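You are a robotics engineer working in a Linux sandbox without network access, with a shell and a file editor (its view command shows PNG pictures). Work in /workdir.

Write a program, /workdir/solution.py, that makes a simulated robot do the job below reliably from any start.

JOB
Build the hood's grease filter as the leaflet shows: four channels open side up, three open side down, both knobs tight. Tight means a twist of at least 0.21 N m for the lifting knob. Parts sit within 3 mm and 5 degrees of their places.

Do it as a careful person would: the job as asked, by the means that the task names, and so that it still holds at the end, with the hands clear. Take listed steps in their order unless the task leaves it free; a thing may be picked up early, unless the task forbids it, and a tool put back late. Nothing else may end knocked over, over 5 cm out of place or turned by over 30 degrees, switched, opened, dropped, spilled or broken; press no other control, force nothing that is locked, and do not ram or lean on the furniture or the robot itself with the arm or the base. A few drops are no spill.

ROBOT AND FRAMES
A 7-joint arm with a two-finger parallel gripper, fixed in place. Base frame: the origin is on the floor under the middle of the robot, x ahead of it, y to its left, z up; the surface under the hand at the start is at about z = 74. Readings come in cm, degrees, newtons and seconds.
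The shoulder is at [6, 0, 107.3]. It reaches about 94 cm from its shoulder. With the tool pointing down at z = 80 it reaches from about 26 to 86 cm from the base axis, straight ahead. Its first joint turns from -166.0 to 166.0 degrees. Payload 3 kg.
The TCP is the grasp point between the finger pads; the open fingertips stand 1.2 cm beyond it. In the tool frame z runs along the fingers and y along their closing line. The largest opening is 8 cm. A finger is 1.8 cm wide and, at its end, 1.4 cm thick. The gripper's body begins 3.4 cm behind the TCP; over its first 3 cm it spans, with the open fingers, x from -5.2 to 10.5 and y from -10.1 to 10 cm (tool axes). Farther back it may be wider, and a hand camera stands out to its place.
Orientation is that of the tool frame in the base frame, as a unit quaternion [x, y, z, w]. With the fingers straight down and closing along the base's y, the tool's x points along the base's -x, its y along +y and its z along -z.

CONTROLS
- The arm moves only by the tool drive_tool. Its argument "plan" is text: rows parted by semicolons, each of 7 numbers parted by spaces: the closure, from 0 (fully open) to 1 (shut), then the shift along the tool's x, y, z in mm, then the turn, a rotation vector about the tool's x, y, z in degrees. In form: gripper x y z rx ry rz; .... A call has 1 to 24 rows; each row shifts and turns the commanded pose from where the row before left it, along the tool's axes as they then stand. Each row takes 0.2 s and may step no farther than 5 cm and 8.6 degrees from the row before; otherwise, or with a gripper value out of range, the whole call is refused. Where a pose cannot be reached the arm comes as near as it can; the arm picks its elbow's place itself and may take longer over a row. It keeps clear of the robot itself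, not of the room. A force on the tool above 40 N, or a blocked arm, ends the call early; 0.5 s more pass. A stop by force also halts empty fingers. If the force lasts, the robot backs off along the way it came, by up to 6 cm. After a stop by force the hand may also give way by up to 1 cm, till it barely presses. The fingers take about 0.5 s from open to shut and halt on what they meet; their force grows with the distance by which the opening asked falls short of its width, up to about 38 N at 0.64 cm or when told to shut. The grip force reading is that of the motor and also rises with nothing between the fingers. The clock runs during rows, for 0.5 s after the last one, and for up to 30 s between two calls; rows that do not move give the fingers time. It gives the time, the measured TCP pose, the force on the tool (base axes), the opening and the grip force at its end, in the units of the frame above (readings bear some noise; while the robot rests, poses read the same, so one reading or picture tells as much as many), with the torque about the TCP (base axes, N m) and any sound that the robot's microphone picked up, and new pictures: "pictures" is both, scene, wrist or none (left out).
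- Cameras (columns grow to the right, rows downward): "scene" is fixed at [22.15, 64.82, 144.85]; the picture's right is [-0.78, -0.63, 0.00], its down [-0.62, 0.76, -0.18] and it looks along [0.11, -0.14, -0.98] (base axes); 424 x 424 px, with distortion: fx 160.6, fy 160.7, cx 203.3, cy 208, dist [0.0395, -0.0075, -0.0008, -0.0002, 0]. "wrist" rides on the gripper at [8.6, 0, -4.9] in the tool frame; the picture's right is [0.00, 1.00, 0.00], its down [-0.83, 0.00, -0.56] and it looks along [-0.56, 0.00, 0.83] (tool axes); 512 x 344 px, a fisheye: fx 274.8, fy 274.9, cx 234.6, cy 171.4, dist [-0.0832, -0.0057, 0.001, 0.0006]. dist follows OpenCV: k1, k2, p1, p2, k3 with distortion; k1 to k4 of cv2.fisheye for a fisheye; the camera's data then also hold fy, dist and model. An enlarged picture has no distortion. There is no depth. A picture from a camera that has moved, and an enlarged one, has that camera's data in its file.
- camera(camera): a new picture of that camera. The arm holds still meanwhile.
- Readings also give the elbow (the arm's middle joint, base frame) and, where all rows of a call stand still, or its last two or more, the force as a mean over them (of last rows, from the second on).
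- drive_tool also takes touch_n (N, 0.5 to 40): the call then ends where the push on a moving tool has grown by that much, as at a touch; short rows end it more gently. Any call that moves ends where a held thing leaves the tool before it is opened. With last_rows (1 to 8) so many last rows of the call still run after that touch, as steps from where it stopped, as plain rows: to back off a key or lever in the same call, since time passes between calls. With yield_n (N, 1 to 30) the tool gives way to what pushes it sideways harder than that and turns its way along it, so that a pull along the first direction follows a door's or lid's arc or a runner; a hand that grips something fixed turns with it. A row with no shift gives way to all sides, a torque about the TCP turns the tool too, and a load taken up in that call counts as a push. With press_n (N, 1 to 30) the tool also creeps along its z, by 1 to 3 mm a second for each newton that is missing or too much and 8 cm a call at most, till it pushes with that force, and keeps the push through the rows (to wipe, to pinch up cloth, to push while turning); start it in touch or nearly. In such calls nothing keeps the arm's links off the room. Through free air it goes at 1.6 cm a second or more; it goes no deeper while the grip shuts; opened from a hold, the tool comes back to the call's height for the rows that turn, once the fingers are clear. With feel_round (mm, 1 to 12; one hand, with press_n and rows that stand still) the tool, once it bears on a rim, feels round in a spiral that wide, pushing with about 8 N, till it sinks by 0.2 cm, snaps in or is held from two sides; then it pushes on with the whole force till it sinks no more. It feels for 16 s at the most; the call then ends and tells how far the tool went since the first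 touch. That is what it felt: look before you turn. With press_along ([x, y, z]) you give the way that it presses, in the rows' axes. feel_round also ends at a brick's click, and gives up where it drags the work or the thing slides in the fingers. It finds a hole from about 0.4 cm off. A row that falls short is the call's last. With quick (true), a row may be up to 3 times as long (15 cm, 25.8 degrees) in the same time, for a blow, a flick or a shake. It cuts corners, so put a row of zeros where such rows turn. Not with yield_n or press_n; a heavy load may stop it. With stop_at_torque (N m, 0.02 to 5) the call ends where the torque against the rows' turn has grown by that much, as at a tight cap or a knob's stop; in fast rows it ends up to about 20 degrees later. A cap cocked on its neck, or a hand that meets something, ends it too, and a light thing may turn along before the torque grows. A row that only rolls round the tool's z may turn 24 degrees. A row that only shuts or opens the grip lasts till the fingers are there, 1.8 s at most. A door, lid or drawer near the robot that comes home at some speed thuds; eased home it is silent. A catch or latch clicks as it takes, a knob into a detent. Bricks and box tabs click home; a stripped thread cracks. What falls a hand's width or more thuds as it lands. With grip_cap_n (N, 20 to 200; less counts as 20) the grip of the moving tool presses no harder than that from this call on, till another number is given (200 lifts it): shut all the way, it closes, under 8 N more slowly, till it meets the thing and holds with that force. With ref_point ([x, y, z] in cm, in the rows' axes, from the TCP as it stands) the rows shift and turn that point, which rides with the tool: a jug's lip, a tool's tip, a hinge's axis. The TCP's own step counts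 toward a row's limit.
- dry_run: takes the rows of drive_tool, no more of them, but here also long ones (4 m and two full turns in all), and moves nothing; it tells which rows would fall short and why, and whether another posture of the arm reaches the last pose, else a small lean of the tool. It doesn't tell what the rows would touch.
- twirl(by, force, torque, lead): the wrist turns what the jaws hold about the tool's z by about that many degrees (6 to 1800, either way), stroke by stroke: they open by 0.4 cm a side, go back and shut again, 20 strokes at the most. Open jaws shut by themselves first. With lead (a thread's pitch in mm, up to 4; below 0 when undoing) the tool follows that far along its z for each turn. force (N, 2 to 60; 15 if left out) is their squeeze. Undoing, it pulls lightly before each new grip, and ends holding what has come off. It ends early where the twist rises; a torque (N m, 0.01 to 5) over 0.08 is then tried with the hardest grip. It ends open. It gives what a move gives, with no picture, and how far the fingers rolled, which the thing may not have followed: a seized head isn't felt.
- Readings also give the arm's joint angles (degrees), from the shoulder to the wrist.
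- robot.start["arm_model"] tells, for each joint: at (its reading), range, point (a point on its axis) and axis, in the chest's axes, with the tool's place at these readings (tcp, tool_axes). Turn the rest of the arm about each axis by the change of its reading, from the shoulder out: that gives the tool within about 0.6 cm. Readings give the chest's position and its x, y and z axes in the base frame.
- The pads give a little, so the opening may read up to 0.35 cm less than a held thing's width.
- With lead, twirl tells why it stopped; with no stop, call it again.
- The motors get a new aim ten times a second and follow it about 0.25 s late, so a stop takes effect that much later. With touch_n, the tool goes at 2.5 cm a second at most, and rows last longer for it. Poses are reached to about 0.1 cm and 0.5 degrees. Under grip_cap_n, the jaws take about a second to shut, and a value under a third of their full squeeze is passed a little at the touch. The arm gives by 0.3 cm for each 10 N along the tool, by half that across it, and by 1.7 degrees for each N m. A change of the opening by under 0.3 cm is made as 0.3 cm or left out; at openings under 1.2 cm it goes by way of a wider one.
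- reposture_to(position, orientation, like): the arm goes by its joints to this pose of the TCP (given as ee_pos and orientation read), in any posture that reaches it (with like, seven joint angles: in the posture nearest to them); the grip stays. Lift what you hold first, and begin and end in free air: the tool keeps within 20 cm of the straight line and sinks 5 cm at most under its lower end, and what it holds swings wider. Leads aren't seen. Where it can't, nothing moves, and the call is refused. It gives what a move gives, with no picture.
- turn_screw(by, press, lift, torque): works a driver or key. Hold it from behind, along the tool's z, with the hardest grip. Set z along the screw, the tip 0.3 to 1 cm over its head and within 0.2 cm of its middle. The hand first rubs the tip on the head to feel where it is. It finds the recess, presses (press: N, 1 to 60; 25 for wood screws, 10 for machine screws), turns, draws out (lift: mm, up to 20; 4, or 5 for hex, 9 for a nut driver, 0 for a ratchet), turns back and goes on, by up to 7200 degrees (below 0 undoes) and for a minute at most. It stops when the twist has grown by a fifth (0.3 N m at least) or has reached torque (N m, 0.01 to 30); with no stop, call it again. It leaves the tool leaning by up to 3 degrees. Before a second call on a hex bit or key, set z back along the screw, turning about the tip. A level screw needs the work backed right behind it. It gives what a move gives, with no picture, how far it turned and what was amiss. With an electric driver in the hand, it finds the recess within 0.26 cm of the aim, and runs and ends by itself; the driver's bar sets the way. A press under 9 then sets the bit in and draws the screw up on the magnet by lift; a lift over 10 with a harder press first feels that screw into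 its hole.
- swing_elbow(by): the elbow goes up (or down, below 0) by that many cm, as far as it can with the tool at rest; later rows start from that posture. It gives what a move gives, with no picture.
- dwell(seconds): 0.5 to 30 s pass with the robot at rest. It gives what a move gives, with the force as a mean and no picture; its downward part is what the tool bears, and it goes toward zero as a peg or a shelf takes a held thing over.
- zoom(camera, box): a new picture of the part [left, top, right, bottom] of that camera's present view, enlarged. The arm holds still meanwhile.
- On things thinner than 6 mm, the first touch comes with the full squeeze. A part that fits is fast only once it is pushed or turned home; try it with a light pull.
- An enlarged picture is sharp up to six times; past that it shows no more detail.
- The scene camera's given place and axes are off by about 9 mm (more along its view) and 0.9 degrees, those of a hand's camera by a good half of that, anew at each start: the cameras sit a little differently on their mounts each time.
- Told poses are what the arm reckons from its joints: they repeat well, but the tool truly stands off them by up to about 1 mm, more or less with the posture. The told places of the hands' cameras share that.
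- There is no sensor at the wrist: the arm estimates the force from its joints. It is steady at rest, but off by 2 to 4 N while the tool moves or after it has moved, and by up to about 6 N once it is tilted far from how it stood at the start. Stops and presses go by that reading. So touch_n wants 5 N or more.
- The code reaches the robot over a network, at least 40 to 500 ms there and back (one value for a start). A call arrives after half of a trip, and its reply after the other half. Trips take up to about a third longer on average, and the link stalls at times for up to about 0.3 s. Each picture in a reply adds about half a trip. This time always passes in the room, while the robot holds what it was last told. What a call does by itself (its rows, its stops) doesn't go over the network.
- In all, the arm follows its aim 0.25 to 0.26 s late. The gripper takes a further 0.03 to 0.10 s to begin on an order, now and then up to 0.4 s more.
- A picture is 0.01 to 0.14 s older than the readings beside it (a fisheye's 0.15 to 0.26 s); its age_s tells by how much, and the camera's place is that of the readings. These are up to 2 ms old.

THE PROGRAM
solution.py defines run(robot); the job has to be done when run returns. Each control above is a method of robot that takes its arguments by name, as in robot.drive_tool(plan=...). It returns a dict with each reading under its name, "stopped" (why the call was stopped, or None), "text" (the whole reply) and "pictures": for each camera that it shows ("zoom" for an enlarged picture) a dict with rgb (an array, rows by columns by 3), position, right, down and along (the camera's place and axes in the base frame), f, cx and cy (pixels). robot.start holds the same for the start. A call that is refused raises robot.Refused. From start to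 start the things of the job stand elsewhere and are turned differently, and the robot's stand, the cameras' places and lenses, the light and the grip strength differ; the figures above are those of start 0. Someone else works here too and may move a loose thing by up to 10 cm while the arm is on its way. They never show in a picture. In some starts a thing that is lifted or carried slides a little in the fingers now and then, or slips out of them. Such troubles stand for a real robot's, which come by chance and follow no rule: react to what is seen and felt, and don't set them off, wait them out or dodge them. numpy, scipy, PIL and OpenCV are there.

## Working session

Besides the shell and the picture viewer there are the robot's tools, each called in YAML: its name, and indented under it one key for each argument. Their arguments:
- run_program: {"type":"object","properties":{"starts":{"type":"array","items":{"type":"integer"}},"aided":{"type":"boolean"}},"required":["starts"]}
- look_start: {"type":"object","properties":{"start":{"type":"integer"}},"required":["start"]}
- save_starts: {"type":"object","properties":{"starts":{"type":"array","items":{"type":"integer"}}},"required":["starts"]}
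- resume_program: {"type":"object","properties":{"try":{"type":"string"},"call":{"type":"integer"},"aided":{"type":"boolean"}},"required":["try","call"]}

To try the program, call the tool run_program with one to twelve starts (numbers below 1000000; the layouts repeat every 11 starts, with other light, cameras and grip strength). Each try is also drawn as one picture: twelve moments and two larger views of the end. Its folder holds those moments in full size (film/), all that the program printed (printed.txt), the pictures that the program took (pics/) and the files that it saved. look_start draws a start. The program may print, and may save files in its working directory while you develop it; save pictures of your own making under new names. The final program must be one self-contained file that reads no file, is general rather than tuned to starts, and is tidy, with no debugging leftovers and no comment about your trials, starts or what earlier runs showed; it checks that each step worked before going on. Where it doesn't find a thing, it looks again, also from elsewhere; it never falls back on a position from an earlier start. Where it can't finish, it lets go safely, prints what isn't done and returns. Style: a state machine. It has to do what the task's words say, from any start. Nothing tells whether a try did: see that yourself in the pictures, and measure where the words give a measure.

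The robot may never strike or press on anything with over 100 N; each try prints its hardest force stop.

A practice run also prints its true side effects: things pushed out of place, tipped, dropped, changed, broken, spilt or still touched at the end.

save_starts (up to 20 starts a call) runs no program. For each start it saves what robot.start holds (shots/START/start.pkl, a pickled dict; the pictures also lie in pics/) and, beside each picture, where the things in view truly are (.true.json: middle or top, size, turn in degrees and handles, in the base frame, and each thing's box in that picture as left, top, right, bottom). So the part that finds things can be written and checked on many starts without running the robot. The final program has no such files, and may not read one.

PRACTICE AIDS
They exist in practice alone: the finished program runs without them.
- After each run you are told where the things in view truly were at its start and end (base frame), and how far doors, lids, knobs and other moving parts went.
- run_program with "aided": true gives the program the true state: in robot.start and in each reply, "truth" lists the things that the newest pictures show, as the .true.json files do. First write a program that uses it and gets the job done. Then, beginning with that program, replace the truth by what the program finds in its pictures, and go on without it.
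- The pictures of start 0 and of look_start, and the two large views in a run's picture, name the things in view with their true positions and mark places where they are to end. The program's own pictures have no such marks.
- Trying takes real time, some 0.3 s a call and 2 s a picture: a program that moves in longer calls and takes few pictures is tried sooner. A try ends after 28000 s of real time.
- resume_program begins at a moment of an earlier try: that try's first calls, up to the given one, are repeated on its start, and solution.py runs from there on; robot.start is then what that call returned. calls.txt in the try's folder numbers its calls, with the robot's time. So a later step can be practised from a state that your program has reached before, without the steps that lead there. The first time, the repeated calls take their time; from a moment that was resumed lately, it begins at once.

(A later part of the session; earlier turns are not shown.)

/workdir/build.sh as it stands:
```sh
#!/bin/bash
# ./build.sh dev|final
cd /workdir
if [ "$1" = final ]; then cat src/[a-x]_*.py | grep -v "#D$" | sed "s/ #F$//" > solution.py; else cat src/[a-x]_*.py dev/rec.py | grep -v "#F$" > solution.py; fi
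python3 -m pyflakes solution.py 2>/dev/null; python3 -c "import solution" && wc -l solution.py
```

```bash
cd /workdir && cat src/g_job.py
```

```text
# ---------------------------------------------------------------- the job

State = enum.Enum('State', 'FIND_FRAME CALIBRATE SURVEY CHOOSE DRAW_OUT PICK CARRY INSERT TIGHTEN VERIFY SEARCH '
                           'RESCUE REGRIP PUT_DOWN FINISH END')
PATIENCE = 12
CALIBRATION_STANCES = ((180, 19, 4.5, 9), (180, 19, 4.5, -9), (135, 11, 1, 0), (90, 19, 4.5, 0), (225, 11, 1, 0),
                       (270, 19, 4.5, 9), (270, 19, 4.5, -9), (315, 11, 1, 0), (360, 19, 4.5, 0))
SEARCH_STANCES = ((90, 19, 4.5, 0), (180, 19, 4.5, 9), (180, 19, 4.5, -9), (270, 19, 4.5, 9), (270, 19, 4.5, -9),
                  (360, 19, 4.5, 0))


class Job:
    """The state machine. Each state is the method of that name, and returns the state that comes next."""

    def __init__(self, robot):
        self.arm = Arm(robot)
        self.bench = Bench(self.arm.eye)
        self.views = []  # of the last sweep
        self.plan = None
        self.held = None  # the part in the fingers, posed in the tool's frame
        self.stray = None  # a part that fell or sits askew, where it was last known to be
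        self.tried = []  # the places at which the fingers have gone for it
        self.setbacks = 0  # since a part was last seated
        self.attempts = 0  # to seat the part since it was picked up
        self.searches = 0  # in vain, for the part that is due

    def run(self, state=State.FIND_FRAME):
        while state is not State.END:
            log('==', state.name, len(self.bench.filled)) #D
            try:
                state = getattr(self, state.name.lower())()
            except self.arm.robot.Refused as refusal:
                print(f'A move was refused: {refusal}')
                log('REFUSED', refusal) #D
                self.arm.aim, self.setbacks = self.arm.tool, self.setbacks + 4
                state = State.END if state is State.FINISH else State.SURVEY if self.bench.loose else State.FIND_FRAME
            if self.setbacks > PATIENCE and state is not State.END:
                state = State.FINISH

    def setback(self, what, state):
        """Lifts the hand clear after something went wrong; returns the state to go on with."""
        pass #D
        print(what) #F
        log('SETBACK', what) #D
        self.setbacks += 1
        self.rise(look=False)
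        return state

    # ------------------------------------------------------------ moves and looks that the states share

    def cross(self, goal, opening=None, look=False):
        """Goes over the things to the pose; returns False if there is no way, or the move was stopped."""
        arm = self.arm
        poses = Room(self.bench.things()).route(arm.aim, goal, max(arm.gap, opening or 0), self.held)
        if poses is None: log('NO ROUTE', stance(goal)) #D
        return poses is not None and arm.follow(poses, opening, look=look)

    def untwist(self, towards):
        """Straightens the arm high over the table, facing that pose; returns whether it could."""
        pose = lookout(azimuth(towards[:3, 3]))
        log('untwist', self.arm.reply['joint angles']) #D
        return self.cross(pose) and self.arm.tool[2, 3] > TABLE + 22 and self.arm.untwist(pose)

    def travel(self, goal, opening=None, look=True):
        """Crosses to the pose, straightening the arm on the way if need be; returns whether it got there."""
        if self.arm.twisted() and not self.held:
            self.untwist(goal)
        if not self.cross(goal, opening, look):
            return False
        return not self.arm.cramped(goal) or (self.untwist(goal) and self.cross(goal, opening, look)
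                                              and not self.arm.cramped(goal))

    def rise(self, look=True):
        if self.arm.aim[2, 3] < CRUISE - 0.1:
            self.arm.go(raised(self.arm.aim, 1.5), step=0.25, rest=0)
            self.arm.go(cruising(self.arm.aim), look=look)

    def look(self):
        """A view of the room, without what the held part covers."""
        view = self.arm.look()
        if self.held:
            view.hide(self.in_hand())
        return view

    def sweep(self, azimuths, distance=36):
        """Views from high up, along an arc round the robot."""
        return [self.look() for degrees in azimuths if self.travel(lookout(degrees, distance), None if self.held else 8.0)]

    def circle(self, place, stances):
        """Views of a place on the table from those of the stances (twist, height, shift x, y) that have room."""
        room = Room(self.bench.things())
        poses = [tool_at(np.r_[place[:2], TABLE + height, twist, 0, 0]) @ level(x, y, 0, 0)
                 for twist, height, x, y in stances]
        return [self.look() for pose in poses if room.ease(pose, 8.0) > 0 and self.travel(pose, 8.0)]

    def holding(self):
        return self.arm.gap > 0.1

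    def holding_square(self):
        return abs(self.arm.gap - HANDLING[self.held.shape].width) < 0.12

    def release_gap(self):
        return max(1.25, self.arm.gap + 0.85)

    def in_hand(self):
        return Thing(self.held.shape, self.arm.tool @ self.held.pose)

    def measure_held(self):
        view = self.arm.look()
        part = in_fingers(self.in_hand(), view)
        log('held', (inverse(self.plan.grip), inverse(view.tool) @ part.pose), support(part, [view])) #D
        self.held = Thing(part.shape, inverse(view.tool) @ part.pose)

    def astray(self, part, what):
        """A setback after which that part has to be searched for."""
        self.stray, self.held = part, None
        return self.setback(what, State.SEARCH)

    def lost(self):
        log('LOST', self.arm.tool, inverse(self.bench.frame.pose) @ self.arm.tool, self.arm.reply['stopped']) #D
        return self.astray(self.in_hand(), f'The {self.held.shape.name} slipped out of the fingers.')

    def let_go(self):
        self.held = None
        self.arm.grip(self.release_gap())

    def seated(self):
        self.bench.fill(self.plan.seat)
        self.setbacks, self.searches, self.stray, self.tried = 0, 0, None, []
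        return State.CHOOSE

    def look_again(self, part):
        """Updates a loose part from the present view; returns it, or None if it isn't there."""
        bench = self.bench
        seen = identify(part, [self.look()], bench.things(part), 2.5, 1.5, 9, loyalty=0.1)
        log('again', seen.shape.name, (part.pose, seen.pose), seen.margin) #D
        bench.loose.remove(part)
        if seen.margin <= min(0, 0.58 - seen.shape.least):
            bench.blanks.append(part.place)
            return None
        seen.margin = max(seen.margin, 0.02)
        bench.loose.append(seen)
        return seen

    def seat_pose(self):
        """Where the part of the plan is to go."""
        return self.bench.frame.pose @ self.plan.seat.pose @ level(0, 0, 0, self.plan.turn)

    # ------------------------------------------------------------ the states

    def find_frame(self):
        """Looks round for the frame, and for the leaflet that stands behind it."""
        bench, start, self.views = self.bench, tool_pose(self.arm.robot.start)[:3, 3], []
        for offsets in ((-25, 0, 25), (50, 75, -50, -75)):
            self.views += self.sweep(azimuth(start) + np.array(offsets) + 5 * self.setbacks)
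            bench.frame = find_frame(self.views, Thing(FRAME, pose_of(start)))
            bench.leaflet = bench.frame and find_leaflet(self.views, bench.frame)
            if bench.leaflet:
                return State.CALIBRATE
        return self.setback('The frame or the leaflet is not in sight.', State.FIND_FRAME)

    def calibrate(self):
        """Looks at the frame from all sides, to learn how the camera sits on the hand."""
        eye, bench = self.arm.eye, self.bench
        views = self.circle(bench.frame.place, CALIBRATION_STANCES)
        frame = calibrate(bench.frame, views + nearest(self.views, bench.frame.place, 3))
        log('calibrated', frame and frame.pose, len(views), (eye.told, eye.mount), frame and [support(frame, [v]) for v in views]) #D
        if not frame:
            eye.mount = eye.told
            return self.setback('The views of the frame disagree.', State.FIND_FRAME)
        bench.frame = frame
        return State.SURVEY

    def survey(self):
        """Looks over the table for the frame, the leaflet and the loose parts; from elsewhere after a vain search."""
        bench = self.bench
        distance, shift, width = ((36, 0, 50), (46, 8, 60), (34, -8, 75))[self.searches % 3]
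        self.views = self.sweep(azimuth(bench.frame.place) + shift + span(-width, width, 25), distance)
        if support(bench.frame, nearest(self.views, bench.frame.place, 2) or [self.look()]) < 0.45:
            log('FRAME MOVED', support(bench.frame, nearest(self.views, bench.frame.place, 2))) #D
            frame = find_frame(self.views, bench.frame)
            if not frame:
                self.searches += 1
                return self.setback('The frame is not in sight.', State.SURVEY)
            bench.frame = refine(frame, nearest(self.views, frame.place, 3))
        if self.held:
            return State.CARRY if self.plan.seat and self.attempts < 3 else State.PUT_DOWN
        bench.leaflet = find_leaflet(self.views, bench.frame) or bench.leaflet
        bench.loose = find_parts(self.views, [bench.frame, bench.leaflet])
        log('parts', support(bench.frame, nearest(self.views, bench.frame.place, 2)), *[f'{p.shape.name[-5:]}{p.place[:2].round(1)}{p.margin:.2f}' for p in bench.loose]) #D
        bench.widen()
        return State.CHOOSE

    def choose(self):
        """Picks the next part in the leaflet's order, and the way to take it."""
        bench = self.bench
        if not bench.open_seats():
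            return State.FINISH
        if self.stray and len(bench.due_parts()) < len(bench.open_seats()):
            return State.SEARCH
        if not bench.due_parts():
            self.searches, bench.blanks = self.searches + 1, []
            return self.setback(f'No {bench.open_seats()[0].shape.name} is in sight.', State.SURVEY)
        self.plan, self.attempts = bench.best_plan(), 0
        return State.PICK if self.plan else State.DRAW_OUT

    def draw_out(self):
        """Presses a fingertip on a part that can't be taken where it lies, and draws it to where it can."""
        arm, bench = self.arm, self.bench
        for part in bench.due_parts():
            if draw := bench.best_draw(part):
                break
        else:
            self.searches += 1
            return self.setback('No part that is due can be reached.', State.SURVEY)
        tool, shifts = draw
        log('draw', part.shape.name, stance(tool), len(shifts), shifts[-1][:3, 3]) #D
        if not self.travel(cruising(tool), 0.0):
            return self.setback(f'The way to the {part.shape.name} is blocked.', State.SURVEY)
        seen = self.look_again(part)
        if not seen:
            return self.setback(f'The {part.shape.name} is not where it was.', State.SURVEY)
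        if seen.shape is not part.shape or abs(turn_of(inverse(part.pose) @ seen.pose)[2]) > 20:
            return self.setback(f'The {part.shape.name} lies otherwise than it seemed.', State.CHOOSE)
        tool = level(*(seen.place - part.place), 0) @ tool
        if not arm.lower(arm.aim[2, 3] - tool[2, 3] - 2, step=0.4):
            arm.settle(raised(tool, 2), 0.15)
            arm.lower(2.6, step=0.25)
        log('pressed', arm.tool[2, 3] - tool[2, 3], arm.reply['wrist_force']) #D
        if abs(arm.tool[2, 3] - tool[2, 3]) > 0.5:
            return self.setback(f'The fingertip did not come down on the {part.shape.name}.', State.SURVEY)
        arm.follow([shift @ arm.aim for shift in shifts], step=0.6, press_n=7, press_along=list(-UP @ arm.tool[:3, :3]))
        log('drawn', arm.tool[2, 3] - tool[2, 3], arm.reply['wrist_force'], arm.reply['stopped']) #D
        arm.aim, seen.pose = arm.tool, shifts[-1] @ seen.pose
        self.setbacks += 0.5
        self.rise()
        if seen.shape is TOPPLED:
            bench.loose.remove(seen)
            self.stray = Thing(COMB, seen.pose)
            return State.SEARCH
        if not self.look_again(seen):
            return self.setback(f'The {part.shape.name} did not follow the finger.', State.SURVEY)
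        return State.CHOOSE

    def pick(self):
        """Comes down on the part, looking at it from two heights, and takes it."""
        arm, bench, plan = self.arm, self.bench, self.plan
        part, shape, gap = plan.part, plan.part.shape, HANDLING[plan.part.shape].gap
        spin = level(0, 0, 0, plan.spin)
        if not self.travel(cruising(part.pose @ spin @ plan.grip), gap):
            return self.setback(f'The way to the {shape.name} is blocked.', State.SURVEY)
        for height in (3.5, 0):
            part = self.look_again(part)
            if not part:
                return self.setback(f'The {shape.name} is not where it was.', State.SURVEY)
            tool = part.pose @ spin @ plan.grip
            if (part.shape is not shape or abs(turn_of(inverse(plan.part.pose) @ part.pose)[2]) > 20
                    or Room(bench.things(part)).ease(tool, gap) < -0.1):
                return self.setback(f'The {shape.name} lies otherwise than it seemed.', State.CHOOSE)
            arm.settle(raised(tool, arm.aim[2, 3] - tool[2, 3]), 0.15 if height else 0.06)
            touched = arm.lower(arm.aim[2, 3] - tool[2, 3] - height, step=0.4 if height else 0.25, look=height > 0)
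            if touched and arm.tool[2, 3] > tool[2, 3] + 0.25:
                bench.loose.remove(part)
                return self.astray(part, f'The fingers met something over the {shape.name}.')
        bench.loose.remove(part)
        self.held = Thing(shape, inverse(arm.tool) @ part.pose @ spin)
        arm.grip(0.0)
        log('gripped', arm.gap, arm.reply['grasp_force'], (inverse(self.plan.grip), self.held.pose)) #D
        if not self.holding_square():
            arm.grip(gap)
            return self.astray(part, f'The fingers missed the {shape.name}.')
        self.rise()
        if not self.holding():
            return self.lost()
        self.measure_held()
        return State.CARRY if plan.seat else State.PUT_DOWN

    def carry(self):
        """Brings the part over its seat, and there looks at it and at the frame together."""
        bench, how, views = self.bench, HANDLING[self.held.shape], []
        tool = cruising(self.seat_pose() @ self.plan.grip)
        if spare_reach(self.seat_pose() @ self.plan.grip) < -0.2 or self.attempts >= 3 or not self.holding_square():
            return State.PUT_DOWN
        for shifts in (how.sights, [(0, 0)]):
            for x, y in () if views else shifts:
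                arrived = self.travel(tool @ level(x, y, 0, 0))
                if not self.holding():
                    return self.lost()
                if arrived:
                    self.measure_held()
                    views.append(self.look())
        self.attempts += 1
        if not views:
            return self.setback('The way to the frame is blocked.', State.SURVEY)
        frame = refine(bench.frame, views, loose=(0.3, 0.3, 0, 0, 0, 1))
        log('frame', (bench.frame.pose, frame.pose), [support(frame, [view]) for view in views]) #D
        if support(frame, views) < 0.45:
            return self.setback('The frame is not where it was.', State.SURVEY)
        bench.frame = frame
        return State.INSERT

    def insert(self):
        """Lets the part down into its seat, feeling for it if the part comes to rest on a rim."""
        arm, shape, seat = self.arm, self.held.shape, self.seat_pose()
        tool, depth = seat @ inverse(self.held.pose), HANDLING[shape].entry - self.plan.seat.place[2]
        low, high = np.sort([tool[2, 3], (seat @ self.plan.grip)[2, 3]]) + 0.5 * (shape is KNOB)
        arm.go(cruising(tool), rest=0)
        if self.holding() and not arm.lower(CRUISE - tool[2, 3] - depth, step=0.4):
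            arm.settle(raised(tool, depth), 0.045, shape.size[0])
            if self.holding():
                arm.lower(depth + 0.9, step=0.2)
        log('inserted', shape.name, self.plan.seat.place, arm.tool[2, 3] - low, high - low, (tool, arm.tool), arm.reply['wrist_force']) #D
        for _ in range(2):
            if self.holding() and (0.55 if self.attempts == 1 else 0.3) < arm.tool[2, 3] - high < depth + 0.3:
                arm.feel()
                log('FELT', arm.tool[2, 3] - high, (tool, arm.tool)) #D
        if not self.holding():
            return self.lost()
        if not low - 0.5 < arm.tool[2, 3] < high + 0.3:
            self.arm.look() #D
            return self.setback(f'The {shape.name} did not go in.', State.CARRY)
        if shape is KNOB:
            return State.TIGHTEN
        self.let_go()
        return State.VERIFY

    def tighten(self):
        """Screws the knob down, one stroke of the wrist at a time, until the twist is reached twice running."""
        arm, self.held, stops, squeeze = self.arm, None, 0, 15
        start = self.bench.stroke_start(np.r_[arm.tool[:2, 3], (self.seat_pose() @ self.plan.grip)[2, 3]])
        for _ in range(30):
            stop = arm.twirl(np.clip(stance(arm.aim)[3] - 90, 10, STROKE), squeeze)
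            stops, squeeze = (stops + 1, 35) if 'torque' in stop else (0, squeeze)
            if stops == 2:
                return State.VERIFY
            if (stop and not stops) or arm.gap < HANDLING[KNOB].gap - 0.3:
                break
            if not (arm.roll(stance(arm.aim)[3] - stance(start)[3]) and arm.go(start, step=0.3, rest=1, touch_n=10)):
                break
        arm.grip(HANDLING[KNOB].gap)
        return self.astray(Thing(KNOB, self.seat_pose()), 'The knob does not get tight.')

    def verify(self):
        """Looks from two sides whether the part that was let go sits in its seat."""
        frame, target = self.bench.frame, Thing(self.plan.seat.shape, self.seat_pose())
        self.rise()
        over, views = self.arm.aim, [self.look()]
        if any(self.cross(over @ level(3, y, -3, 0), look=True) for y in (6, -6)):
            views.append(self.look())
        play = (0.1, 0.1, 0.3, 0, 0, 0) if target.shape is KNOB else (0.2, 0.3, 0.3, 3, 2, 2)
        part = refine(target, views, [frame], play, (0.4, 0.2, 0.1))
        log('verify', len(views), (target.pose, part.pose), offset(part, target.pose), support(part, views, [frame])) #D
        if offset(part, target.pose) > 0.5 or support(part, views, [frame]) < 0.4:
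            return self.astray(target, f'The {target.shape.name} does not seem to sit in its seat.')
        return self.seated()

    def search(self):
        """Looks from all sides for the stray part, and tells whether it is in its seat, on the table or askew."""
        bench, seat = self.bench, self.plan and self.plan.seat
        views = self.circle(self.stray.place + 2 * self.searches * direction(135 * self.searches), SEARCH_STANCES)
        for other in bench.loose if views else ():
            if np.linalg.norm(other.place - self.stray.place) < 25:
                other.pose = refine(other, views, [bench.frame], (0.5, 0.5, 0, 0, 0, 2)).pose
        part = views and find_stray(self.stray, views, bench.things())
        if not part:
            self.searches += 1
            return self.setback(f'The {self.stray.shape.name} is not in sight.', State.SURVEY)
        log('found', part.shape.name, part.pose, inverse(bench.frame.pose) @ part.pose, part.margin, len(views)) #D
        self.stray = part
        if seat and part.shape is seat.shape is KNOB:
            if np.linalg.norm((part.place - self.seat_pose()[:3, 3])[:2]) < 0.6:
                return State.REGRIP
        elif seat and part.shape is seat.shape and offset(part, self.seat_pose()) < 0.45:
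            return self.seated()
        if not lies_flat(part) or overlap(part, bench.frame) > 0.5:
            return State.RESCUE
        bench.loose.append(Thing(part.shape, level(*part.place[:2], TABLE, heading(part.pose[:, 0])), 0.2))
        self.stray = None
        return State.CHOOSE

    def rescue(self):
        """Takes the stray part from where it has come to rest, and lifts it clear."""
        arm, part = self.arm, self.stray
        way = best_rescue(part, Room(self.bench.things()), self.tried)
        if not way:
            self.searches += 1
            return self.setback(f'The fingers have no room at the {part.shape.name}.', State.SURVEY)
        grip, tool, gap = way
        log('rescue', stance(tool), grip, gap, Room(self.bench.things()).ease(tool, gap)) #D
        self.tried.append(tool[:3, 3])
        if not self.travel(backed_off(tool), gap, look=False):
            return self.setback(f'The way to the {part.shape.name} is blocked.', State.SEARCH)
        arm.settle(backed_off(tool), 0.08)
        arm.go(tool, step=0.25, touch_n=7)
        log('reached', (tool, arm.tool), arm.reply['wrist_force']) #D
        if np.linalg.norm(arm.miss(tool)[0]) < 0.5:
            arm.grip(0.0)
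        log('rescue grip', arm.gap, arm.reply['wrist_force']) #D
        if arm.opening or not self.holding():
            arm.grip(gap)
            arm.go(backed_off(tool), step=0.5)
            return self.setback(f'The fingers missed the {part.shape.name}.', State.SEARCH)
        self.held, self.stray, self.plan = Thing(part.shape, inverse(grip)), None, Plan(part, 0, grip)
        if arm.go(raised(arm.aim, 1.5), step=0.25, rest=0) and arm.go(raised(arm.aim, 6), step=1, rest=0):
            lifted = self.in_hand()
            arm.go(cruising(level(*lifted.place, heading(lifted.pose[:, 0])) @ grip), look=True)
        return State.PUT_DOWN if self.holding() else self.lost()

    def regrip(self):
        """Comes down again on a knob that stands on its stud."""
        arm, tool = self.arm, self.bench.stroke_start(self.stray.place + HANDLING[KNOB].height * UP)
        if not self.travel(cruising(tool), HANDLING[KNOB].gap, look=False):
            return self.setback('The way to the knob is blocked.', State.SEARCH)
        arm.settle(cruising(tool), 0.06)
        if arm.lower(CRUISE - tool[2, 3], step=0.25) and arm.tool[2, 3] > tool[2, 3] + 0.5:
            return self.setback('The fingers met something over the knob.', State.SEARCH)
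        return State.TIGHTEN

    def put_down(self):
        """Lays the held part on a free place of the table, from which it can be taken afresh."""
        arm, bench = self.arm, self.bench
        part = bench.parking(self.held, self.release_gap(), arm.tool[:3, 3])
        if not part:
            return self.setback(f'The table has no room for the {self.held.shape.name}.', State.SURVEY)
        tool = part.pose @ inverse(self.held.pose)
        log('park', part.pose) #D
        if self.travel(cruising(tool), look=False) and not arm.lower(CRUISE - tool[2, 3] - 2, step=0.4):
            arm.lower(3.2, step=0.2)
        log('parked', (tool, arm.tool), arm.gap) #D
        if not self.holding():
            return self.lost()
        bench.loose.append(Thing(part.shape, part.pose, 0.1))
        if arm.tool[2, 3] - tool[2, 3] > 1.2:
            return self.setback(f'The place for the {part.shape.name} is not free.', State.PUT_DOWN)
        self.let_go()
        self.rise(look=False)
        self.setbacks += 0.5
        return State.CHOOSE

    def finish(self):
        """Lays down what is still held, takes the hand clear, and tells what isn't done."""
        arm, bench = self.arm, self.bench
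        for _ in range(3):
            if self.held:
                self.put_down()
        if self.held:
            arm.lower(arm.aim[2, 3] - TABLE, step=0.25)
            self.let_go()
        self.rise(look=False)
        if bench.frame:
            self.travel(tool_at(np.r_[bench.frame.place + 19 * UP, 180, 0, 0]) @ level(6, 0, 0, 0), 8.0)
        missing = [seat.shape.name for step in STEPS for seat in step if seat not in bench.filled]
        print('Not fitted: ' + ', '.join(missing) if missing else 'The filter is built and both knobs are tight.')
        return State.END


def run(robot):
    robot = Recorder(robot) #D
    try: #D
        Job(robot).run() #D
    finally: #D
        robot.save() #D
    return #D
    Job(robot).run()
```

```bash
cd /workdir && cat dev/lib.py dev/mk.py dev/ed.py dev/rec.py dev/drops2.py; ls dev
```

```text
import glob,pickle,sys,time,os
import numpy as np
np.set_printoptions(suppress=True,linewidth=200,precision=3)
for f in sorted(glob.glob('/workdir/src/[a-x]_*.py')): exec(compile(open(f).read(),f,'exec'))
def data(n): return pickle.load(open(sorted(glob.glob(f'/workdir/runs/*_start{n}/data.pkl'))[-1],'rb'))
def draw(view,things,others=(),sc=2,mask=True):
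    im=view.rgb.copy()
    if mask: im[...,2]+=60*(1-view.clear)
    im=cv2.resize(np.clip(im,0,255).astype(np.uint8)[...,::-1],None,fx=sc,fy=sc,interpolation=cv2.INTER_CUBIC)
    for t in things:
        _,px,n,_=view.edges(t,[o for o in others if o is not t])
        ag=view.agreement(t.shape.colour,px[:,None]+n[:,None]*np.array([-1.,0,1])[:,None],n[:,None]).max(1) if len(px) else []
        for (u,v),a in zip((px+.5)*sc-.5,ag): cv2.circle(im,(int(round(u)),int(round(v))),1,(0,255,0) if a>.4 else (255,0,255),-1)
    return im
def sheet(L,n,out='/workdir/tmp/a.png'):
    h=max(a.shape[0] for a in L);w=max(a.shape[1] for a in L); M=np.zeros(((len(L)+n-1)//n*h,n*w,3),np.uint8)
    for i,a in enumerate(L): M[i//n*h:i//n*h+a.shape[0],i%n*w:i%n*w+a.shape[1]]=a
    cv2.imwrite(out,M)
def show(p): return np.r_[p[:3,3],turn_of(p)].round(2)
SH={s.name:s for s in (FRAME,LEAFLET,TROUGH,CAP,COMB,RAIL,KNOB,TOPPLED)}
def TH(t): return t and Thing(SH[t[0]],t[1],t[2] if len(t)>2 else .2)
class Run:
    def __init__(s,name):
        s.dir=(glob.glob(f'/workdir/runs/{name}') or sorted(glob.glob(f'/workdir/runs/{name}*')))[-1]; s.start,s.calls=pickle.load(open(s.dir+'/data.pkl','rb')); s.eye=Eye(s.start); s.eye.mount=[c for c in s.calls if c[3]][-1][3]['mount'] if any(c[3] for c in s.calls) else s.eye.told
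    def r(s,n): return s.calls[n-1][2]
    def st(s,n): return s.calls[min(n-1,len(s.calls)-1)][3]
    def view(s,n): return View(s.eye,s.r(n))
    def pics(s,a=1,b=10**6): return [n for n in range(a,min(b,len(s.calls))+1) if 'wrist' in s.r(n).get('pictures',{})]
    def held(s,n,k=0):
        h=TH(s.st(n+k)['held']); return h and Thing(h.shape,tool_pose(s.r(n))@h.pose)
    def frame(s,n): return Thing(assembled([TH(t) for t in s.st(n)['filled']]),s.st(n)['frame'][1])
    def raw(s,n,sc=1):
        im=cv2.resize(s.r(n)['pictures']['wrist']['rgb'][...,::-1],None,fx=sc,fy=sc,interpolation=cv2.INTER_CUBIC); cv2.putText(im,'%d %s'%(n,s.st(n)['state'][1] if s.st(n) else ''),(4,16),0,.55,(0,255,255),1); return im
def log(*a): pass
# python3 dev/mk.py RUN CALL snippet : solution.py that restores the job's state after that call and runs the snippet (job, arm, bench)
exec(open('/workdir/dev/lib.py').read())
R=Run(sys.argv[1]); n=int(sys.argv[2]); st=R.st(n+1)
def lit(v):
    if isinstance(v,np.ndarray): return 'np.array(%r)'%v.tolist()
    if isinstance(v,dict): return '{'+','.join('%r:%s'%(k,lit(a)) for k,a in v.items())+'}'
    if isinstance(v,(list,tuple)): return '['+','.join(map(lit,v))+']'
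    return repr(float(v)) if isinstance(v,np.floating) else repr(v)
snip=sys.argv[3]; snip=open(snip).read() if os.path.exists(snip) else snip
os.system('cd /workdir; ./build.sh dev >/dev/null')
op=R.calls[n-1][1].get('plan'); op=8*(1-float(op.split(';')[-1].split()[0])) if op else R.r(n)['finger_gap']
open('/workdir/solution.py','a').write('''
ST=%s; TOLD=%s; OPENING=%r
def run(robot):
    SH={s.name:s for s in (FRAME,LEAFLET,TROUGH,CAP,COMB,RAIL,KNOB,TOPPLED)}; TH=lambda t: t and Thing(SH[t[0]],t[1],t[2] if len(t)>2 else .2)
    seat=lambda t: t and [s for step in STEPS for s in step if s.shape.name==t[0] and np.allclose(s.pose,t[1])][0]
    def init(s,r): s.told=TOLD; s.mount=ST['mount']
    Eye.__init__=init
    robot=Recorder(robot); robot.start.setdefault('pictures',{}); self=job=Job(robot); arm=job.arm; bench=job.bench; arm.opening=OPENING
    bench.frame,bench.leaflet,bench.loose,bench.filled,job.held=TH(ST['frame']),TH(ST['leaflet']),[TH(t) for t in ST['loose'] if t[0] in SH],[seat(t) for t in ST['filled']],TH(ST['held']); bench.widen()
    bench.frame=Thing(assembled(bench.filled),bench.frame.pose)
    if ST.get('outline') is not None: bench.outline=ST['outline'].astype(np.float32)
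    if p:=ST['plan']:
        part=TH(p[0]); part=min([q for q in bench.loose if np.linalg.norm(q.place-part.place)<1]+[part],key=lambda q:q is part)
        job.plan=Plan(part,p[4] if len(p)>4 else 0,p[1],seat(p[2]),p[3])
    try:
%s
    finally: robot.save()
'''%(lit(st),lit(R.eye.told),op,'\n'.join('        '+l for l in snip.split('\n'))))
print(st['state'],len(st['filled']),st['held'] and st['held'][0],R.r(n)['ee_pos'])
def sub(p,a,b):
    s=open(p).read(); assert s.count(a)>=1,(p,a); open(p,'w').write(s.replace(a,b))
def between(p,a,b,new):
    s=open(p).read(); i=s.index(a); j=s.index(b,i) if b else len(s); open(p,'w').write(s[:i]+new+s[j:])
G,B,C,D,P,A,J=['/workdir/src/%s.py'%n for n in 'a_geometry b_shapes c_vision d_finding e_planning f_arm g_job'.split()]

import pickle, time, traceback
LOG = []; CALLS = []
def fmt(v):
    if isinstance(v, tuple) and len(v) == 2 and all(getattr(a, 'shape', None) == (4, 4) for a in v): return 'd' + fmt(inverse(v[0]) @ v[1])
    if getattr(v, 'shape', None) == (4, 4): return fmt(np.r_[v[:3, 3], turn_of(v)])
    if isinstance(v, (np.ndarray, list)): return '[' + ' '.join('%.2f' % a for a in np.ravel(v)) + ']'
    if isinstance(v, (float, np.floating)): return '%.2f' % v
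    return str(v)
def log(*a): LOG.append('%d ' % len(CALLS) + ' '.join(map(fmt, a)))
class Recorder:
    def __init__(s, robot): s.r = robot; s.start = robot.start; s.Refused = robot.Refused; s.t0 = time.time()
    def __getattr__(s, name):
        def call(**k):
            import sys
            f = sys._getframe(1); job = None; names = []
            while f:
                if isinstance(f.f_locals.get('self'), Job): job = f.f_locals['self']; names.append(f.f_code.co_name)
                f = f.f_back
            r = getattr(s.r, name)(**k); b = job.bench if job else None
            T = lambda t: t and (t.shape.name, t.pose.copy(), t.margin)
            st = job and dict(state=names[::-1], mount=job.arm.eye.mount, frame=T(b.frame), leaflet=T(b.leaflet), loose=[T(t) for t in b.loose], filled=[T(t) for t in b.filled], held=T(job.held), stray=T(job.stray),
                              plan=job.plan and (T(job.plan.part), job.plan.grip, T(job.plan.seat), job.plan.turn, job.plan.spin), outline=b.outline)
            CALLS.append((name, k, r, st))
            if r.get('stopped') and 'as much as was asked' not in r['stopped'] and 'torque asked' not in r['stopped']: log('STOP', name, r['stopped'][:150])
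            if 'sound' in r['text'] or 'heard' in r['text']: log('SOUND', [l for l in r['text'].split('\n') if 'sound' in l or 'heard' in l][0])
            if 'out of reach' in r['text'] and name != 'swing_elbow': log('REACH', [l for l in r['text'].split('\n') if 'out of reach' in l][0])
            return r
        return call
    def save(s):
        log('real time', time.time() - s.t0, 'robot time', CALLS[-1][2].get('time_s') if CALLS else 0, traceback.format_exc())
        open('log.txt', 'w').write('\n'.join(LOG) + '\n'); pickle.dump((s.start, CALLS), open('data.pkl', 'wb'))

SEED = 0; NDROP = 2
class Dropper(Job):
    def cross(self, goal, opening=None, look=False):
        n = len(self.bench.filled)
        if self.held and self.plan.seat and n in self.drops and self.holding():
            self.drops.remove(n); arm = self.arm
            poses = Room(self.bench.things()).route(arm.aim, goal, arm.gap, self.held)
            if poses:
                k = int(np.clip(self.rng.uniform(0.3, 1.15), 0, 1) * len(poses))
                if k: arm.follow(poses[:k], rest=0)
                log('DROP', self.held.shape.name, inverse(self.bench.frame.pose) @ self.in_hand().pose)
                arm.grip(arm.gap + 1.5); arm.grip(0.0)
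                return False
        return Job.cross(self, goal, opening, look)
    def search(self):
        a = len(CALLS); s = Job.search(self)
        T = {str((t['name'], t['centre'], t['tilt'], t['yaw'])) for c in CALLS[a:][-2:] for t in c[2].get('truth', []) if t.get('tilt', 0) > 2 and t['name'] != 'leaflet'}
        log('truth', *T)
        return s
def run(robot):
    robot = Recorder(robot); job = Dropper(robot)
    job.rng = np.random.default_rng([SEED, int(abs(robot.start['ee_pos'][0]) * 100)]); job.drops = list(job.rng.choice(13, NDROP, replace=False))
    try: job.run()
    finally: robot.save()
base.py
cam.py
drops.py
drops2.py
ed.py
ex1.py
ex2.py
ex3.py
ex4.py
ex5.py
ex5b.py
ex6.py
geo.py
lib.py
mk.py
rec.py
replay.py
t1.py
t10.py
t11.py
t12.py
t2.py
t3.py
t4.py
t5.py
t6.py
t7.py
t8.py
t9.py
```

```bash
cd /workdir && ./build.sh dev && cp -r src tmp/src_v033
```

```text
1697 solution.py
```

run_program:
  starts: [33,34,35,36,37,38,39,40,41,42,43]

```text
start 33: the program ran to its end; ended at 1275 s after 456 calls; force stops 0; side effects: none; picture: runs/035_start33/film.png
truly, at the start (base frame, cm): filter frame middle [34.3, 46.3, 77.2], turned -140.0 degrees; baffle channel middle [14.5, 54.8, 74.8], turned -26.0 degrees; baffle channel middle [46.3, 21.9, 74.8], turned -44.0 degrees; baffle channel middle [2.5, 65.2, 74.8], turned -42.0 degrees; baffle channel middle [-2.7, 79.5, 74.8], turned 24.0 degrees; baffle channel middle [41.6, 26.0, 74.8], turned 138.0 degrees; baffle channel middle [8.8, 61.2, 74.8], turned 135.0 degrees; baffle channel middle [52.3, 14.7, 74.8], turned 141.0 degrees; spacer comb middle [18.3, 76.2, 74.8], turned -49.0 degrees; end rail middle [60.3, 30.4, 74.4], turned -46.0 degrees; spacer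 comb middle [30.3, 82.6, 74.8], turned 148.0 degrees; end rail middle [65.9, 35.5, 74.4], turned -47.0 degrees; lifting knob middle [71.3, 10.6, 74.9], turned 57.0 degrees; lifting knob middle [64.6, 15.7, 74.9], turned -148.0 degrees
truly, at the end (base frame, cm): filter frame middle [34.3, 46.3, 77.2], turned -140.0 degrees; baffle channel middle [36.5, 48.2, 75.1], turned -140.0 degrees; baffle channel middle [41.2, 52.1, 75.1], turned 40.0 degrees; baffle channel middle [31.9, 44.4, 75.1], turned 41.0 degrees; baffle channel middle [27.3, 40.4, 75.1], turned 40.0 degrees; baffle channel middle [38.8, 50.1, 77.2], turned -140.0 degrees; baffle channel middle [29.7, 42.5, 77.2], turned -139.0 degrees; baffle channel middle [34.1, 46.3, 77.2], turned -139.0 degrees; spacer comb middle [38.2, 41.7, 76.7], turned -140.0 degrees; end rail middle [40.8, 38.7, 78.5], turned -139.0 degrees; spacer comb middle [30.3, 50.9, 76.7], turned 40.0 degrees; end rail middle [27.8, 53.9, 78.5], turned 40.0 degrees; lifting knob middle [27.3, 54.5, 79.9], turned 84.0 degrees; lifting knob middle [41.3, 38.1, 79.9], turned -119.0 degrees; leaflet middle [63.6, 62.0, 87.3], turned -41.0 degrees
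The filter is built and both knobs are tight.

start 34: the program ran to its end; ended at 1249 s after 487 calls; force stops 0; side effects: none; picture: runs/035_start34/film.png
truly, at the start (base frame, cm): filter frame middle [40.3, 46.5, 77.2], turned -46.0 degrees; baffle channel middle [20.6, 54.4, 74.8], turned -51.0 degrees; baffle channel middle [52.4, 22.3, 74.8], turned -46.0 degrees; baffle channel middle [11.3, 65.0, 74.8], turned -47.0 degrees; baffle channel middle [1.4, 76.8, 74.8], turned -135.0 degrees; baffle channel middle [48.8, 28.3, 74.8], turned 135.0 degrees; baffle channel middle [15.9, 61.2, 74.8], turned 135.0 degrees; baffle channel middle [58.7, 15.7, 74.8], turned 130.0 degrees; spacer comb middle [22.8, 72.4, 74.8], turned -47.0 degrees; end rail middle [66.7, 31.9, 74.4], turned -54.0 degrees; spacer comb middle [36.1, 74.2, 74.8], turned -55.0 degrees; end rail middle [75.2, 33.4, 74.4], turned 135.0 degrees; lifting knob middle [59.2, 6.6, 74.9], turned 150.0 degrees; lifting knob middle [81.9, 41.1, 74.9], turned 76.0 degrees
truly, at the end (base frame, cm): filter frame middle [51.1, 19.3, 77.2], turned 0.0 degrees; baffle channel middle [54.2, 19.2, 75.1], turned 180.0 degrees; baffle channel middle [48.2, 19.2, 75.1], turned 180.0 degrees; baffle channel middle [60.2, 19.2, 75.1], turned 0.0 degrees; baffle channel middle [42.1, 19.3, 75.1], turned 179.0 degrees; baffle channel middle [57.2, 19.3, 77.2], turned 180.0 degrees; baffle channel middle [45.2, 19.5, 77.2], turned 179.0 degrees; baffle channel middle [51.2, 19.4, 77.2], turned 179.0 degrees; spacer comb middle [51.2, 13.4, 76.7], turned 0.0 degrees; end rail middle [51.1, 29.5, 78.6], turned 0.0 degrees; spacer comb middle [51.2, 25.3, 76.7], turned 0.0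 degrees; end rail middle [51.2, 9.3, 78.6], turned 180.0 degrees; lifting knob middle [51.1, 8.5, 79.9], turned -105.0 degrees; lifting knob middle [81.9, 41.1, 74.9], turned 76.0 degrees; leaflet middle [65.1, 69.9, 87.3], turned -51.0 degrees
Not fitted: lifting knob, lifting knob

start 35: the program ran to its end; ended at 1185 s after 431 calls; force stops 0; side effects: none; picture: runs/035_start35/film.png
truly, at the start (base frame, cm): filter frame middle [46.7, 19.4, 77.2], turned 7.0 degrees; baffle channel middle [45.9, 37.7, 74.8], turned -83.0 degrees; baffle channel middle [45.5, -5.5, 74.8], turned 93.0 degrees; baffle channel middle [41.4, 55.3, 74.8], turned -84.0 degrees; baffle channel middle [52.3, 71.3, 74.8], turned 0.0 degrees; baffle channel middle [44.4, 1.5, 74.8], turned 87.0 degrees; baffle channel middle [44.2, 46.6, 74.8], turned 97.0 degrees; baffle channel middle [43.8, -16.6, 74.8], turned 92.0 degrees; spacer comb middle [60.4, 51.7, 74.8], turned -95.0 degrees; end rail middle [60.1, -9.2, 74.4], turned -92.0 degrees; spacer comb middle [67.8, 55.2, 74.8], turned 87.0 degrees; end rail middle [72.4, -6.8, 74.4], turned -70.0 degrees; lifting knob middle [42.0, -27.7, 74.9], turned -63.0 degrees; lifting knob middle [52.0, -24.0, 74.9], turned 121.0 degrees
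truly, at the end (base frame, cm): filter frame middle [46.6, 19.2, 77.2], turned 7.0 degrees; baffle channel middle [43.6, 19.0, 75.1], turned -173.0 degrees; baffle channel middle [37.7, 18.2, 75.1], turned -173.0 degrees; baffle channel middle [55.6, 20.4, 75.1], turned -173.0 degrees; baffle channel middle [49.7, 19.6, 75.1], turned 7.0 degrees; baffle channel middle [52.6, 20.0, 77.2], turned -173.0 degrees; baffle channel middle [40.6, 18.6, 77.2], turned -172.0 degrees; baffle channel middle [46.6, 19.3, 77.2], turned -173.0 degrees; spacer comb middle [47.4, 13.3, 76.7], turned -173.0 degrees; end rail middle [47.8, 9.2, 78.5], turned -174.0 degrees; spacer comb middle [45.8, 25.2, 76.7], turned 7.0 degrees; end rail middle [45.5, 29.2, 78.5], turned 7.0 degrees; lifting knob middle [47.9, 8.5, 79.9], turned -45.0 degrees; lifting knob middle [45.3, 29.9, 79.9], turned 180.0 degrees
The filter is built and both knobs are tight.

start 36: the program ran to its end; ended at 1285 s after 472 calls; force stops 0; side effects: none; picture: runs/035_start36/film.png
truly, at the start (base frame, cm): 
truly, at the end (base frame, cm): filter frame middle [33.9, 38.4, 77.2], turned 136.0 degrees; baffle channel middle [36.1, 36.4, 75.1], turned -44.0 degrees; baffle channel middle [40.4, 32.3, 75.1], turned -44.0 degrees; baffle channel middle [27.4, 44.8, 75.1], turned -44.0 degrees; baffle channel middle [31.8, 40.6, 75.1], turned -44.0 degrees; baffle channel middle [38.2, 34.4, 77.2], turned 137.0 degrees; baffle channel middle [29.6, 42.7, 77.2], turned 137.0 degrees; baffle channel middle [33.9, 38.4, 77.2], turned 136.0 degrees; spacer comb middle [29.7, 34.1, 76.7], turned -44.0 degrees; end rail middle [26.9, 31.2, 78.5], turned 136.0 degrees; spacer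 comb middle [38.0, 42.8, 76.7], turned -44.0 degrees; end rail middle [40.9, 45.6, 78.5], turned -44.0 degrees; lifting knob middle [41.4, 46.2, 79.9], turned -160.0 degrees; lifting knob middle [26.4, 30.6, 79.9], turned -94.0 degrees
The filter is built and both knobs are tight.

start 37: the program ran to its end; ended at 1458 s after 518 calls; force stops 0; side effects: none; picture: runs/035_start37/film.png
truly, at the start (base frame, cm): 
truly, at the end (base frame, cm): filter frame middle [32.0, 37.7, 77.2], turned -136.0 degrees; baffle channel middle [29.8, 35.8, 75.1], turned 44.0 degrees; baffle channel middle [38.5, 44.0, 75.1], turned 44.0 degrees; baffle channel middle [34.2, 39.9, 75.1], turned -136.0 degrees; baffle channel middle [25.5, 31.5, 75.1], turned 43.0 degrees; baffle channel middle [27.6, 33.6, 77.2], turned -136.0 degrees; baffle channel middle [36.3, 41.9, 77.2], turned -136.0 degrees; baffle channel middle [32.0, 37.8, 77.2], turned -136.0 degrees; spacer comb middle [27.8, 42.0, 76.7], turned -136.0 degrees; end rail middle [39.0, 30.4, 78.5], turned -136.0 degrees; spacer comb middle [36.1, 33.5, 76.7], turned 44.0 degrees; end rail middle [25.0, 45.0, 78.5], turned 44.0 degrees; lifting knob middle [39.5, 29.9, 79.9], turned -135.0 degrees; lifting knob middle [24.6, 45.6, 79.9], turned 123.0 degrees
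The filter is built and both knobs are tight.

start 38: the program ran to its end; ended at 1234 s after 445 calls; force stops 0; side effects: none; picture: runs/035_start38/film.png
truly, at the start (base frame, cm): 
truly, at the end (base frame, cm): filter frame middle [28.5, 39.3, 77.2], turned -46.0 degrees; baffle channel middle [30.7, 37.2, 75.1], turned 134.0 degrees; baffle channel middle [22.3, 45.8, 75.1], turned 134.0 degrees; baffle channel middle [26.5, 41.6, 75.1], turned -46.0 degrees; baffle channel middle [34.8, 32.9, 75.1], turned 134.0 degrees; baffle channel middle [32.7, 35.1, 77.2], turned 134.0 degrees; baffle channel middle [24.4, 43.7, 77.2], turned 134.0 degrees; baffle channel middle [28.6, 39.5, 77.2], turned 134.0 degrees; spacer comb middle [24.1, 35.2, 76.7], turned -46.0 degrees; end rail middle [35.7, 46.3, 78.5], turned -46.0 degrees; spacer comb middle [32.8, 43.6, 76.7], turned 134.0 degrees; end rail middle [21.2, 32.4, 78.5], turned 133.0 degrees; lifting knob middle [36.3, 46.8, 79.9], turned 90.0 degrees; lifting knob middle [20.7, 31.8, 79.9], turned -83.0 degrees; leaflet middle [47.2, 61.6, 87.3], turned -42.0 degrees
The filter is built and both knobs are tight.

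start 39: the program ran to its end; ended at 1272 s after 446 calls; force stops 3, the hardest at 51 N; side effects: none; picture: runs/035_start39/film.png
truly, at the start (base frame, cm): filter frame middle [48.3, 9.0, 77.2], turned 175.0 degrees; baffle channel middle [44.9, 27.5, 74.8], turned -80.0 degrees; baffle channel middle [43.1, -17.4, 74.8], turned -84.0 degrees; baffle channel middle [51.6, 63.1, 74.8], turned -86.0 degrees; baffle channel middle [42.6, 49.8, 74.8], turned 71.0 degrees; baffle channel middle [41.2, -9.2, 74.8], turned 90.0 degrees; baffle channel middle [45.7, 36.4, 74.8], turned 87.0 degrees; baffle channel middle [42.2, -24.9, 74.8], turned 89.0 degrees; spacer comb middle [58.5, 42.5, 74.8], turned -90.0 degrees; end rail middle [60.2, -19.0, 74.4], turned -83.0 degrees; spacer comb middle [64.7, 38.6, 74.8], turned -87.0 degrees; end rail middle [79.2, -23.7, 74.4], turned -128.0 degrees; lifting knob middle [36.1, -38.2, 74.9], turned 129.0 degrees; lifting knob middle [42.6, -31.7, 74.9], turned -57.0 degrees
truly, at the end (base frame, cm): filter frame middle [48.2, 9.0, 77.2], turned 175.0 degrees; baffle channel middle [57.2, 8.2, 75.1], turned -5.0 degrees; baffle channel middle [39.2, 9.8, 75.1], turned -5.0 degrees; baffle channel middle [51.1, 8.8, 75.1], turned -5.0 degrees; baffle channel middle [45.2, 9.3, 75.1], turned -5.0 degrees; baffle channel middle [54.2, 8.6, 77.2], turned 175.0 degrees; baffle channel middle [42.2, 9.6, 77.2], turned 175.0 degrees; baffle channel middle [48.1, 9.0, 77.2], turned 175.0 degrees; spacer comb middle [47.6, 2.9, 76.7], turned 175.0 degrees; end rail middle [49.1, 19.0, 78.5], turned -5.0 degrees; spacer comb middle [48.6, 15.0, 76.7], turned 175.0 degrees; end rail middle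 [47.3, -1.1, 78.5], turned 175.0 degrees; lifting knob middle [49.1, 19.8, 79.9], turned 175.0 degrees; lifting knob middle [47.2, -1.8, 79.9], turned -37.0 degrees; leaflet middle [78.0, 14.5, 87.3], turned -88.0 degrees
The filter is built and both knobs are tight.

start 40: the program ran to its end; ended at 1280 s after 477 calls; force stops 1, the hardest at 40 N; side effects: none; picture: runs/035_start40/film.png
truly, at the start (base frame, cm): 
truly, at the end (base frame, cm): filter frame middle [59.5, 19.3, 77.2], turned -110.0 degrees; baffle channel middle [60.5, 22.1, 75.1], turned -110.0 degrees; baffle channel middle [56.4, 10.8, 75.1], turned 70.0 degrees; baffle channel middle [58.4, 16.4, 75.1], turned -110.0 degrees; baffle channel middle [62.7, 27.7, 75.1], turned 70.0 degrees; baffle channel middle [57.3, 13.7, 77.2], turned -110.0 degrees; baffle channel middle [61.4, 25.0, 77.2], turned 70.0 degrees; baffle channel middle [59.4, 19.2, 77.2], turned -110.0 degrees; spacer comb middle [65.2, 17.2, 76.7], turned -110.0 degrees; end rail middle [69.0, 16.0, 78.6], turned -110.0 degrees; spacer comb middle [53.9, 21.3, 76.7], turned -110.0 degrees; end rail middle [50.0, 22.9, 78.6], turned 70.0 degrees; lifting knob middle [50.3, 2.3, 74.9], turned -136.0 degrees; lifting knob middle [69.7, 15.6, 80.0], turned 165.0 degrees; leaflet middle [53.4, 69.7, 87.3], turned -55.0 degrees
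Not fitted: lifting knob, lifting knob

start 41: the program ran to its end; ended at 1200 s after 443 calls; force stops 0; side effects: none; picture: runs/035_start41/film.png
truly, at the start (base frame, cm): 
truly, at the end (base frame, cm): filter frame middle [47.6, 9.1, 77.2], turned 4.0 degrees; baffle channel middle [50.6, 9.4, 75.1], turned -176.0 degrees; baffle channel middle [38.5, 8.6, 75.1], turned 4.0 degrees; baffle channel middle [44.5, 9.0, 75.1], turned -176.0 degrees; baffle channel middle [56.6, 9.6, 75.1], turned -176.0 degrees; baffle channel middle [41.6, 8.8, 77.2], turned -176.0 degrees; baffle channel middle [53.6, 9.6, 77.2], turned -176.0 degrees; baffle channel middle [47.6, 9.2, 77.2], turned -176.0 degrees; spacer comb middle [47.2, 15.1, 76.7], turned -176.0 degrees; end rail middle [48.3, -0.9, 78.5], turned -176.0 degrees; spacer comb middle [48.0, 3.1, 76.7], turned 4.0 degrees; end rail middle [47.0, 19.1, 78.5], turned 4.0 degrees; lifting knob middle [46.9, 19.9, 79.9], turned -150.0 degrees; lifting knob middle [48.3, -1.7, 79.9], turned 88.0 degrees
The filter is built and both knobs are tight.

start 42: the program ran to its end; ended at 1298 s after 487 calls; force stops 0; side effects: none; picture: runs/035_start42/film.png
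truly, at the start (base frame, cm): filter frame middle [49.5, 20.8, 77.2], turned 176.0 degrees; baffle channel middle [45.0, 37.7, 74.8], turned -92.0 degrees; baffle channel middle [44.2, -7.5, 74.8], turned -88.0 degrees; baffle channel middle [42.3, 55.2, 74.8], turned -100.0 degrees; baffle channel middle [37.4, 73.1, 74.8], turned 166.0 degrees; baffle channel middle [45.0, -0.2, 74.8], turned 91.0 degrees; baffle channel middle [45.2, 46.4, 74.8], turned 98.0 degrees; baffle channel middle [45.1, -15.3, 74.8], turned 82.0 degrees; spacer comb middle [59.0, 50.5, 74.8], turned -90.0 degrees; end rail middle [58.9, -12.7, 74.4], turned -90.0 degrees; spacer comb middle [73.9, 52.0, 74.8], turned 163.0 degrees; end rail middle [73.2, -16.3, 74.4], turned -105.0 degrees; lifting knob middle [44.1, -28.4, 74.9], turned 179.0 degrees; lifting knob middle [37.3, -27.5, 74.9], turned 101.0 degrees; leaflet middle [79.3, 20.6, 87.3], turned -98.0 degrees
truly, at the end (base frame, cm): filter frame middle [49.4, 20.9, 77.2], turned 176.0 degrees; baffle channel middle [52.5, 20.6, 75.1], turned 176.0 degrees; baffle channel middle [58.4, 20.2, 75.1], turned -4.0 degrees; baffle channel middle [46.4, 21.2, 75.1], turned 176.0 degrees; baffle channel middle [40.4, 21.6, 75.1], turned 176.0 degrees; baffle channel middle [43.5, 21.3, 77.2], turned 176.0 degrees; baffle channel middle [55.4, 20.5, 77.2], turned 176.0 degrees; baffle channel middle [49.5, 20.8, 77.2], turned 176.0 degrees; spacer comb middle [49.1, 14.9, 76.7], turned 176.0 degrees; end rail middle [50.1, 30.9, 78.5], turned -4.0 degrees; spacer comb middle [49.8, 26.9, 76.7], turned -4.0 degrees; end rail middle [48.8, 10.8, 78.5], turned 176.0 degrees; lifting knob middle [50.1, 31.6, 79.9], turned -115.0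 degrees; lifting knob middle [48.6, 10.1, 79.9], turned 139.0 degrees; leaflet middle [79.3, 20.6, 87.3], turned -98.0 degrees
The filter is built and both knobs are tight.

start 43: the program ran to its end; ended at 1245 s after 453 calls; force stops 1, the hardest at 40 N; side effects: none; picture: runs/035_start43/film.png
truly, at the start (base frame, cm): 
truly, at the end (base frame, cm): filter frame middle [27.9, 61.3, 77.2], turned 30.0 degrees; baffle channel middle [25.2, 59.7, 75.1], turned 30.0 degrees; baffle channel middle [20.0, 56.7, 75.1], turned -150.0 degrees; baffle channel middle [30.3, 62.8, 75.1], turned 30.0 degrees; baffle channel middle [35.5, 65.9, 75.1], turned -150.0 degrees; baffle channel middle [22.6, 58.1, 77.2], turned -149.0 degrees; baffle channel middle [33.0, 64.1, 77.2], turned -150.0 degrees; baffle channel middle [27.8, 61.1, 77.2], turned 30.0 degrees; spacer comb middle [24.8, 66.3, 76.7], turned -150.0 degrees; end rail middle [33.0, 52.6, 78.6], turned -150.0 degrees; spacer comb middle [30.8, 56.0, 76.7], turned 30.0 degrees; end rail middle [22.7, 69.9, 78.6], turned 30.0 degrees; lifting knob middle [22.4, 70.6, 80.1], turned -76.0 degrees; lifting knob middle [71.8, 12.4, 74.9], turned -108.0 degrees
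Not fitted: lifting knob, lifting knob
```

```bash
cd /workdir; ls runs | tail -12; for s in 34 40 43; do echo "=== $s"; cat runs/035_start$s/printed.txt | head -30; grep -n "inserted lifting" runs/035_start$s/log.txt | head -2; done
```

```text
034_start3
035_start33
035_start34
035_start35
035_start36
035_start37
035_start38
035_start39
035_start40
035_start41
035_start42
035_start43
=== 34
Not fitted: lifting knob, lifting knob
185:308 inserted lifting knob [0.00 -10.80 5.00] 0.99 0.08 d[-0.03 0.04 -1.41 -0.05 0.16 0.11] [-0.60 0.10 0.70]
=== 40
Not fitted: lifting knob, lifting knob
188:305 inserted lifting knob [0.00 -10.80 5.00] 0.95 0.06 d[-0.00 -0.01 -1.45 0.12 -0.13 0.24] [-0.20 0.60 0.40]
=== 43
Not fitted: lifting knob, lifting knob
207:326 inserted lifting knob [0.00 -10.80 5.00] 1.00 0.10 d[0.04 -0.04 -1.50 0.12 0.08 -0.05] [-0.20 -0.20 1.80]
```

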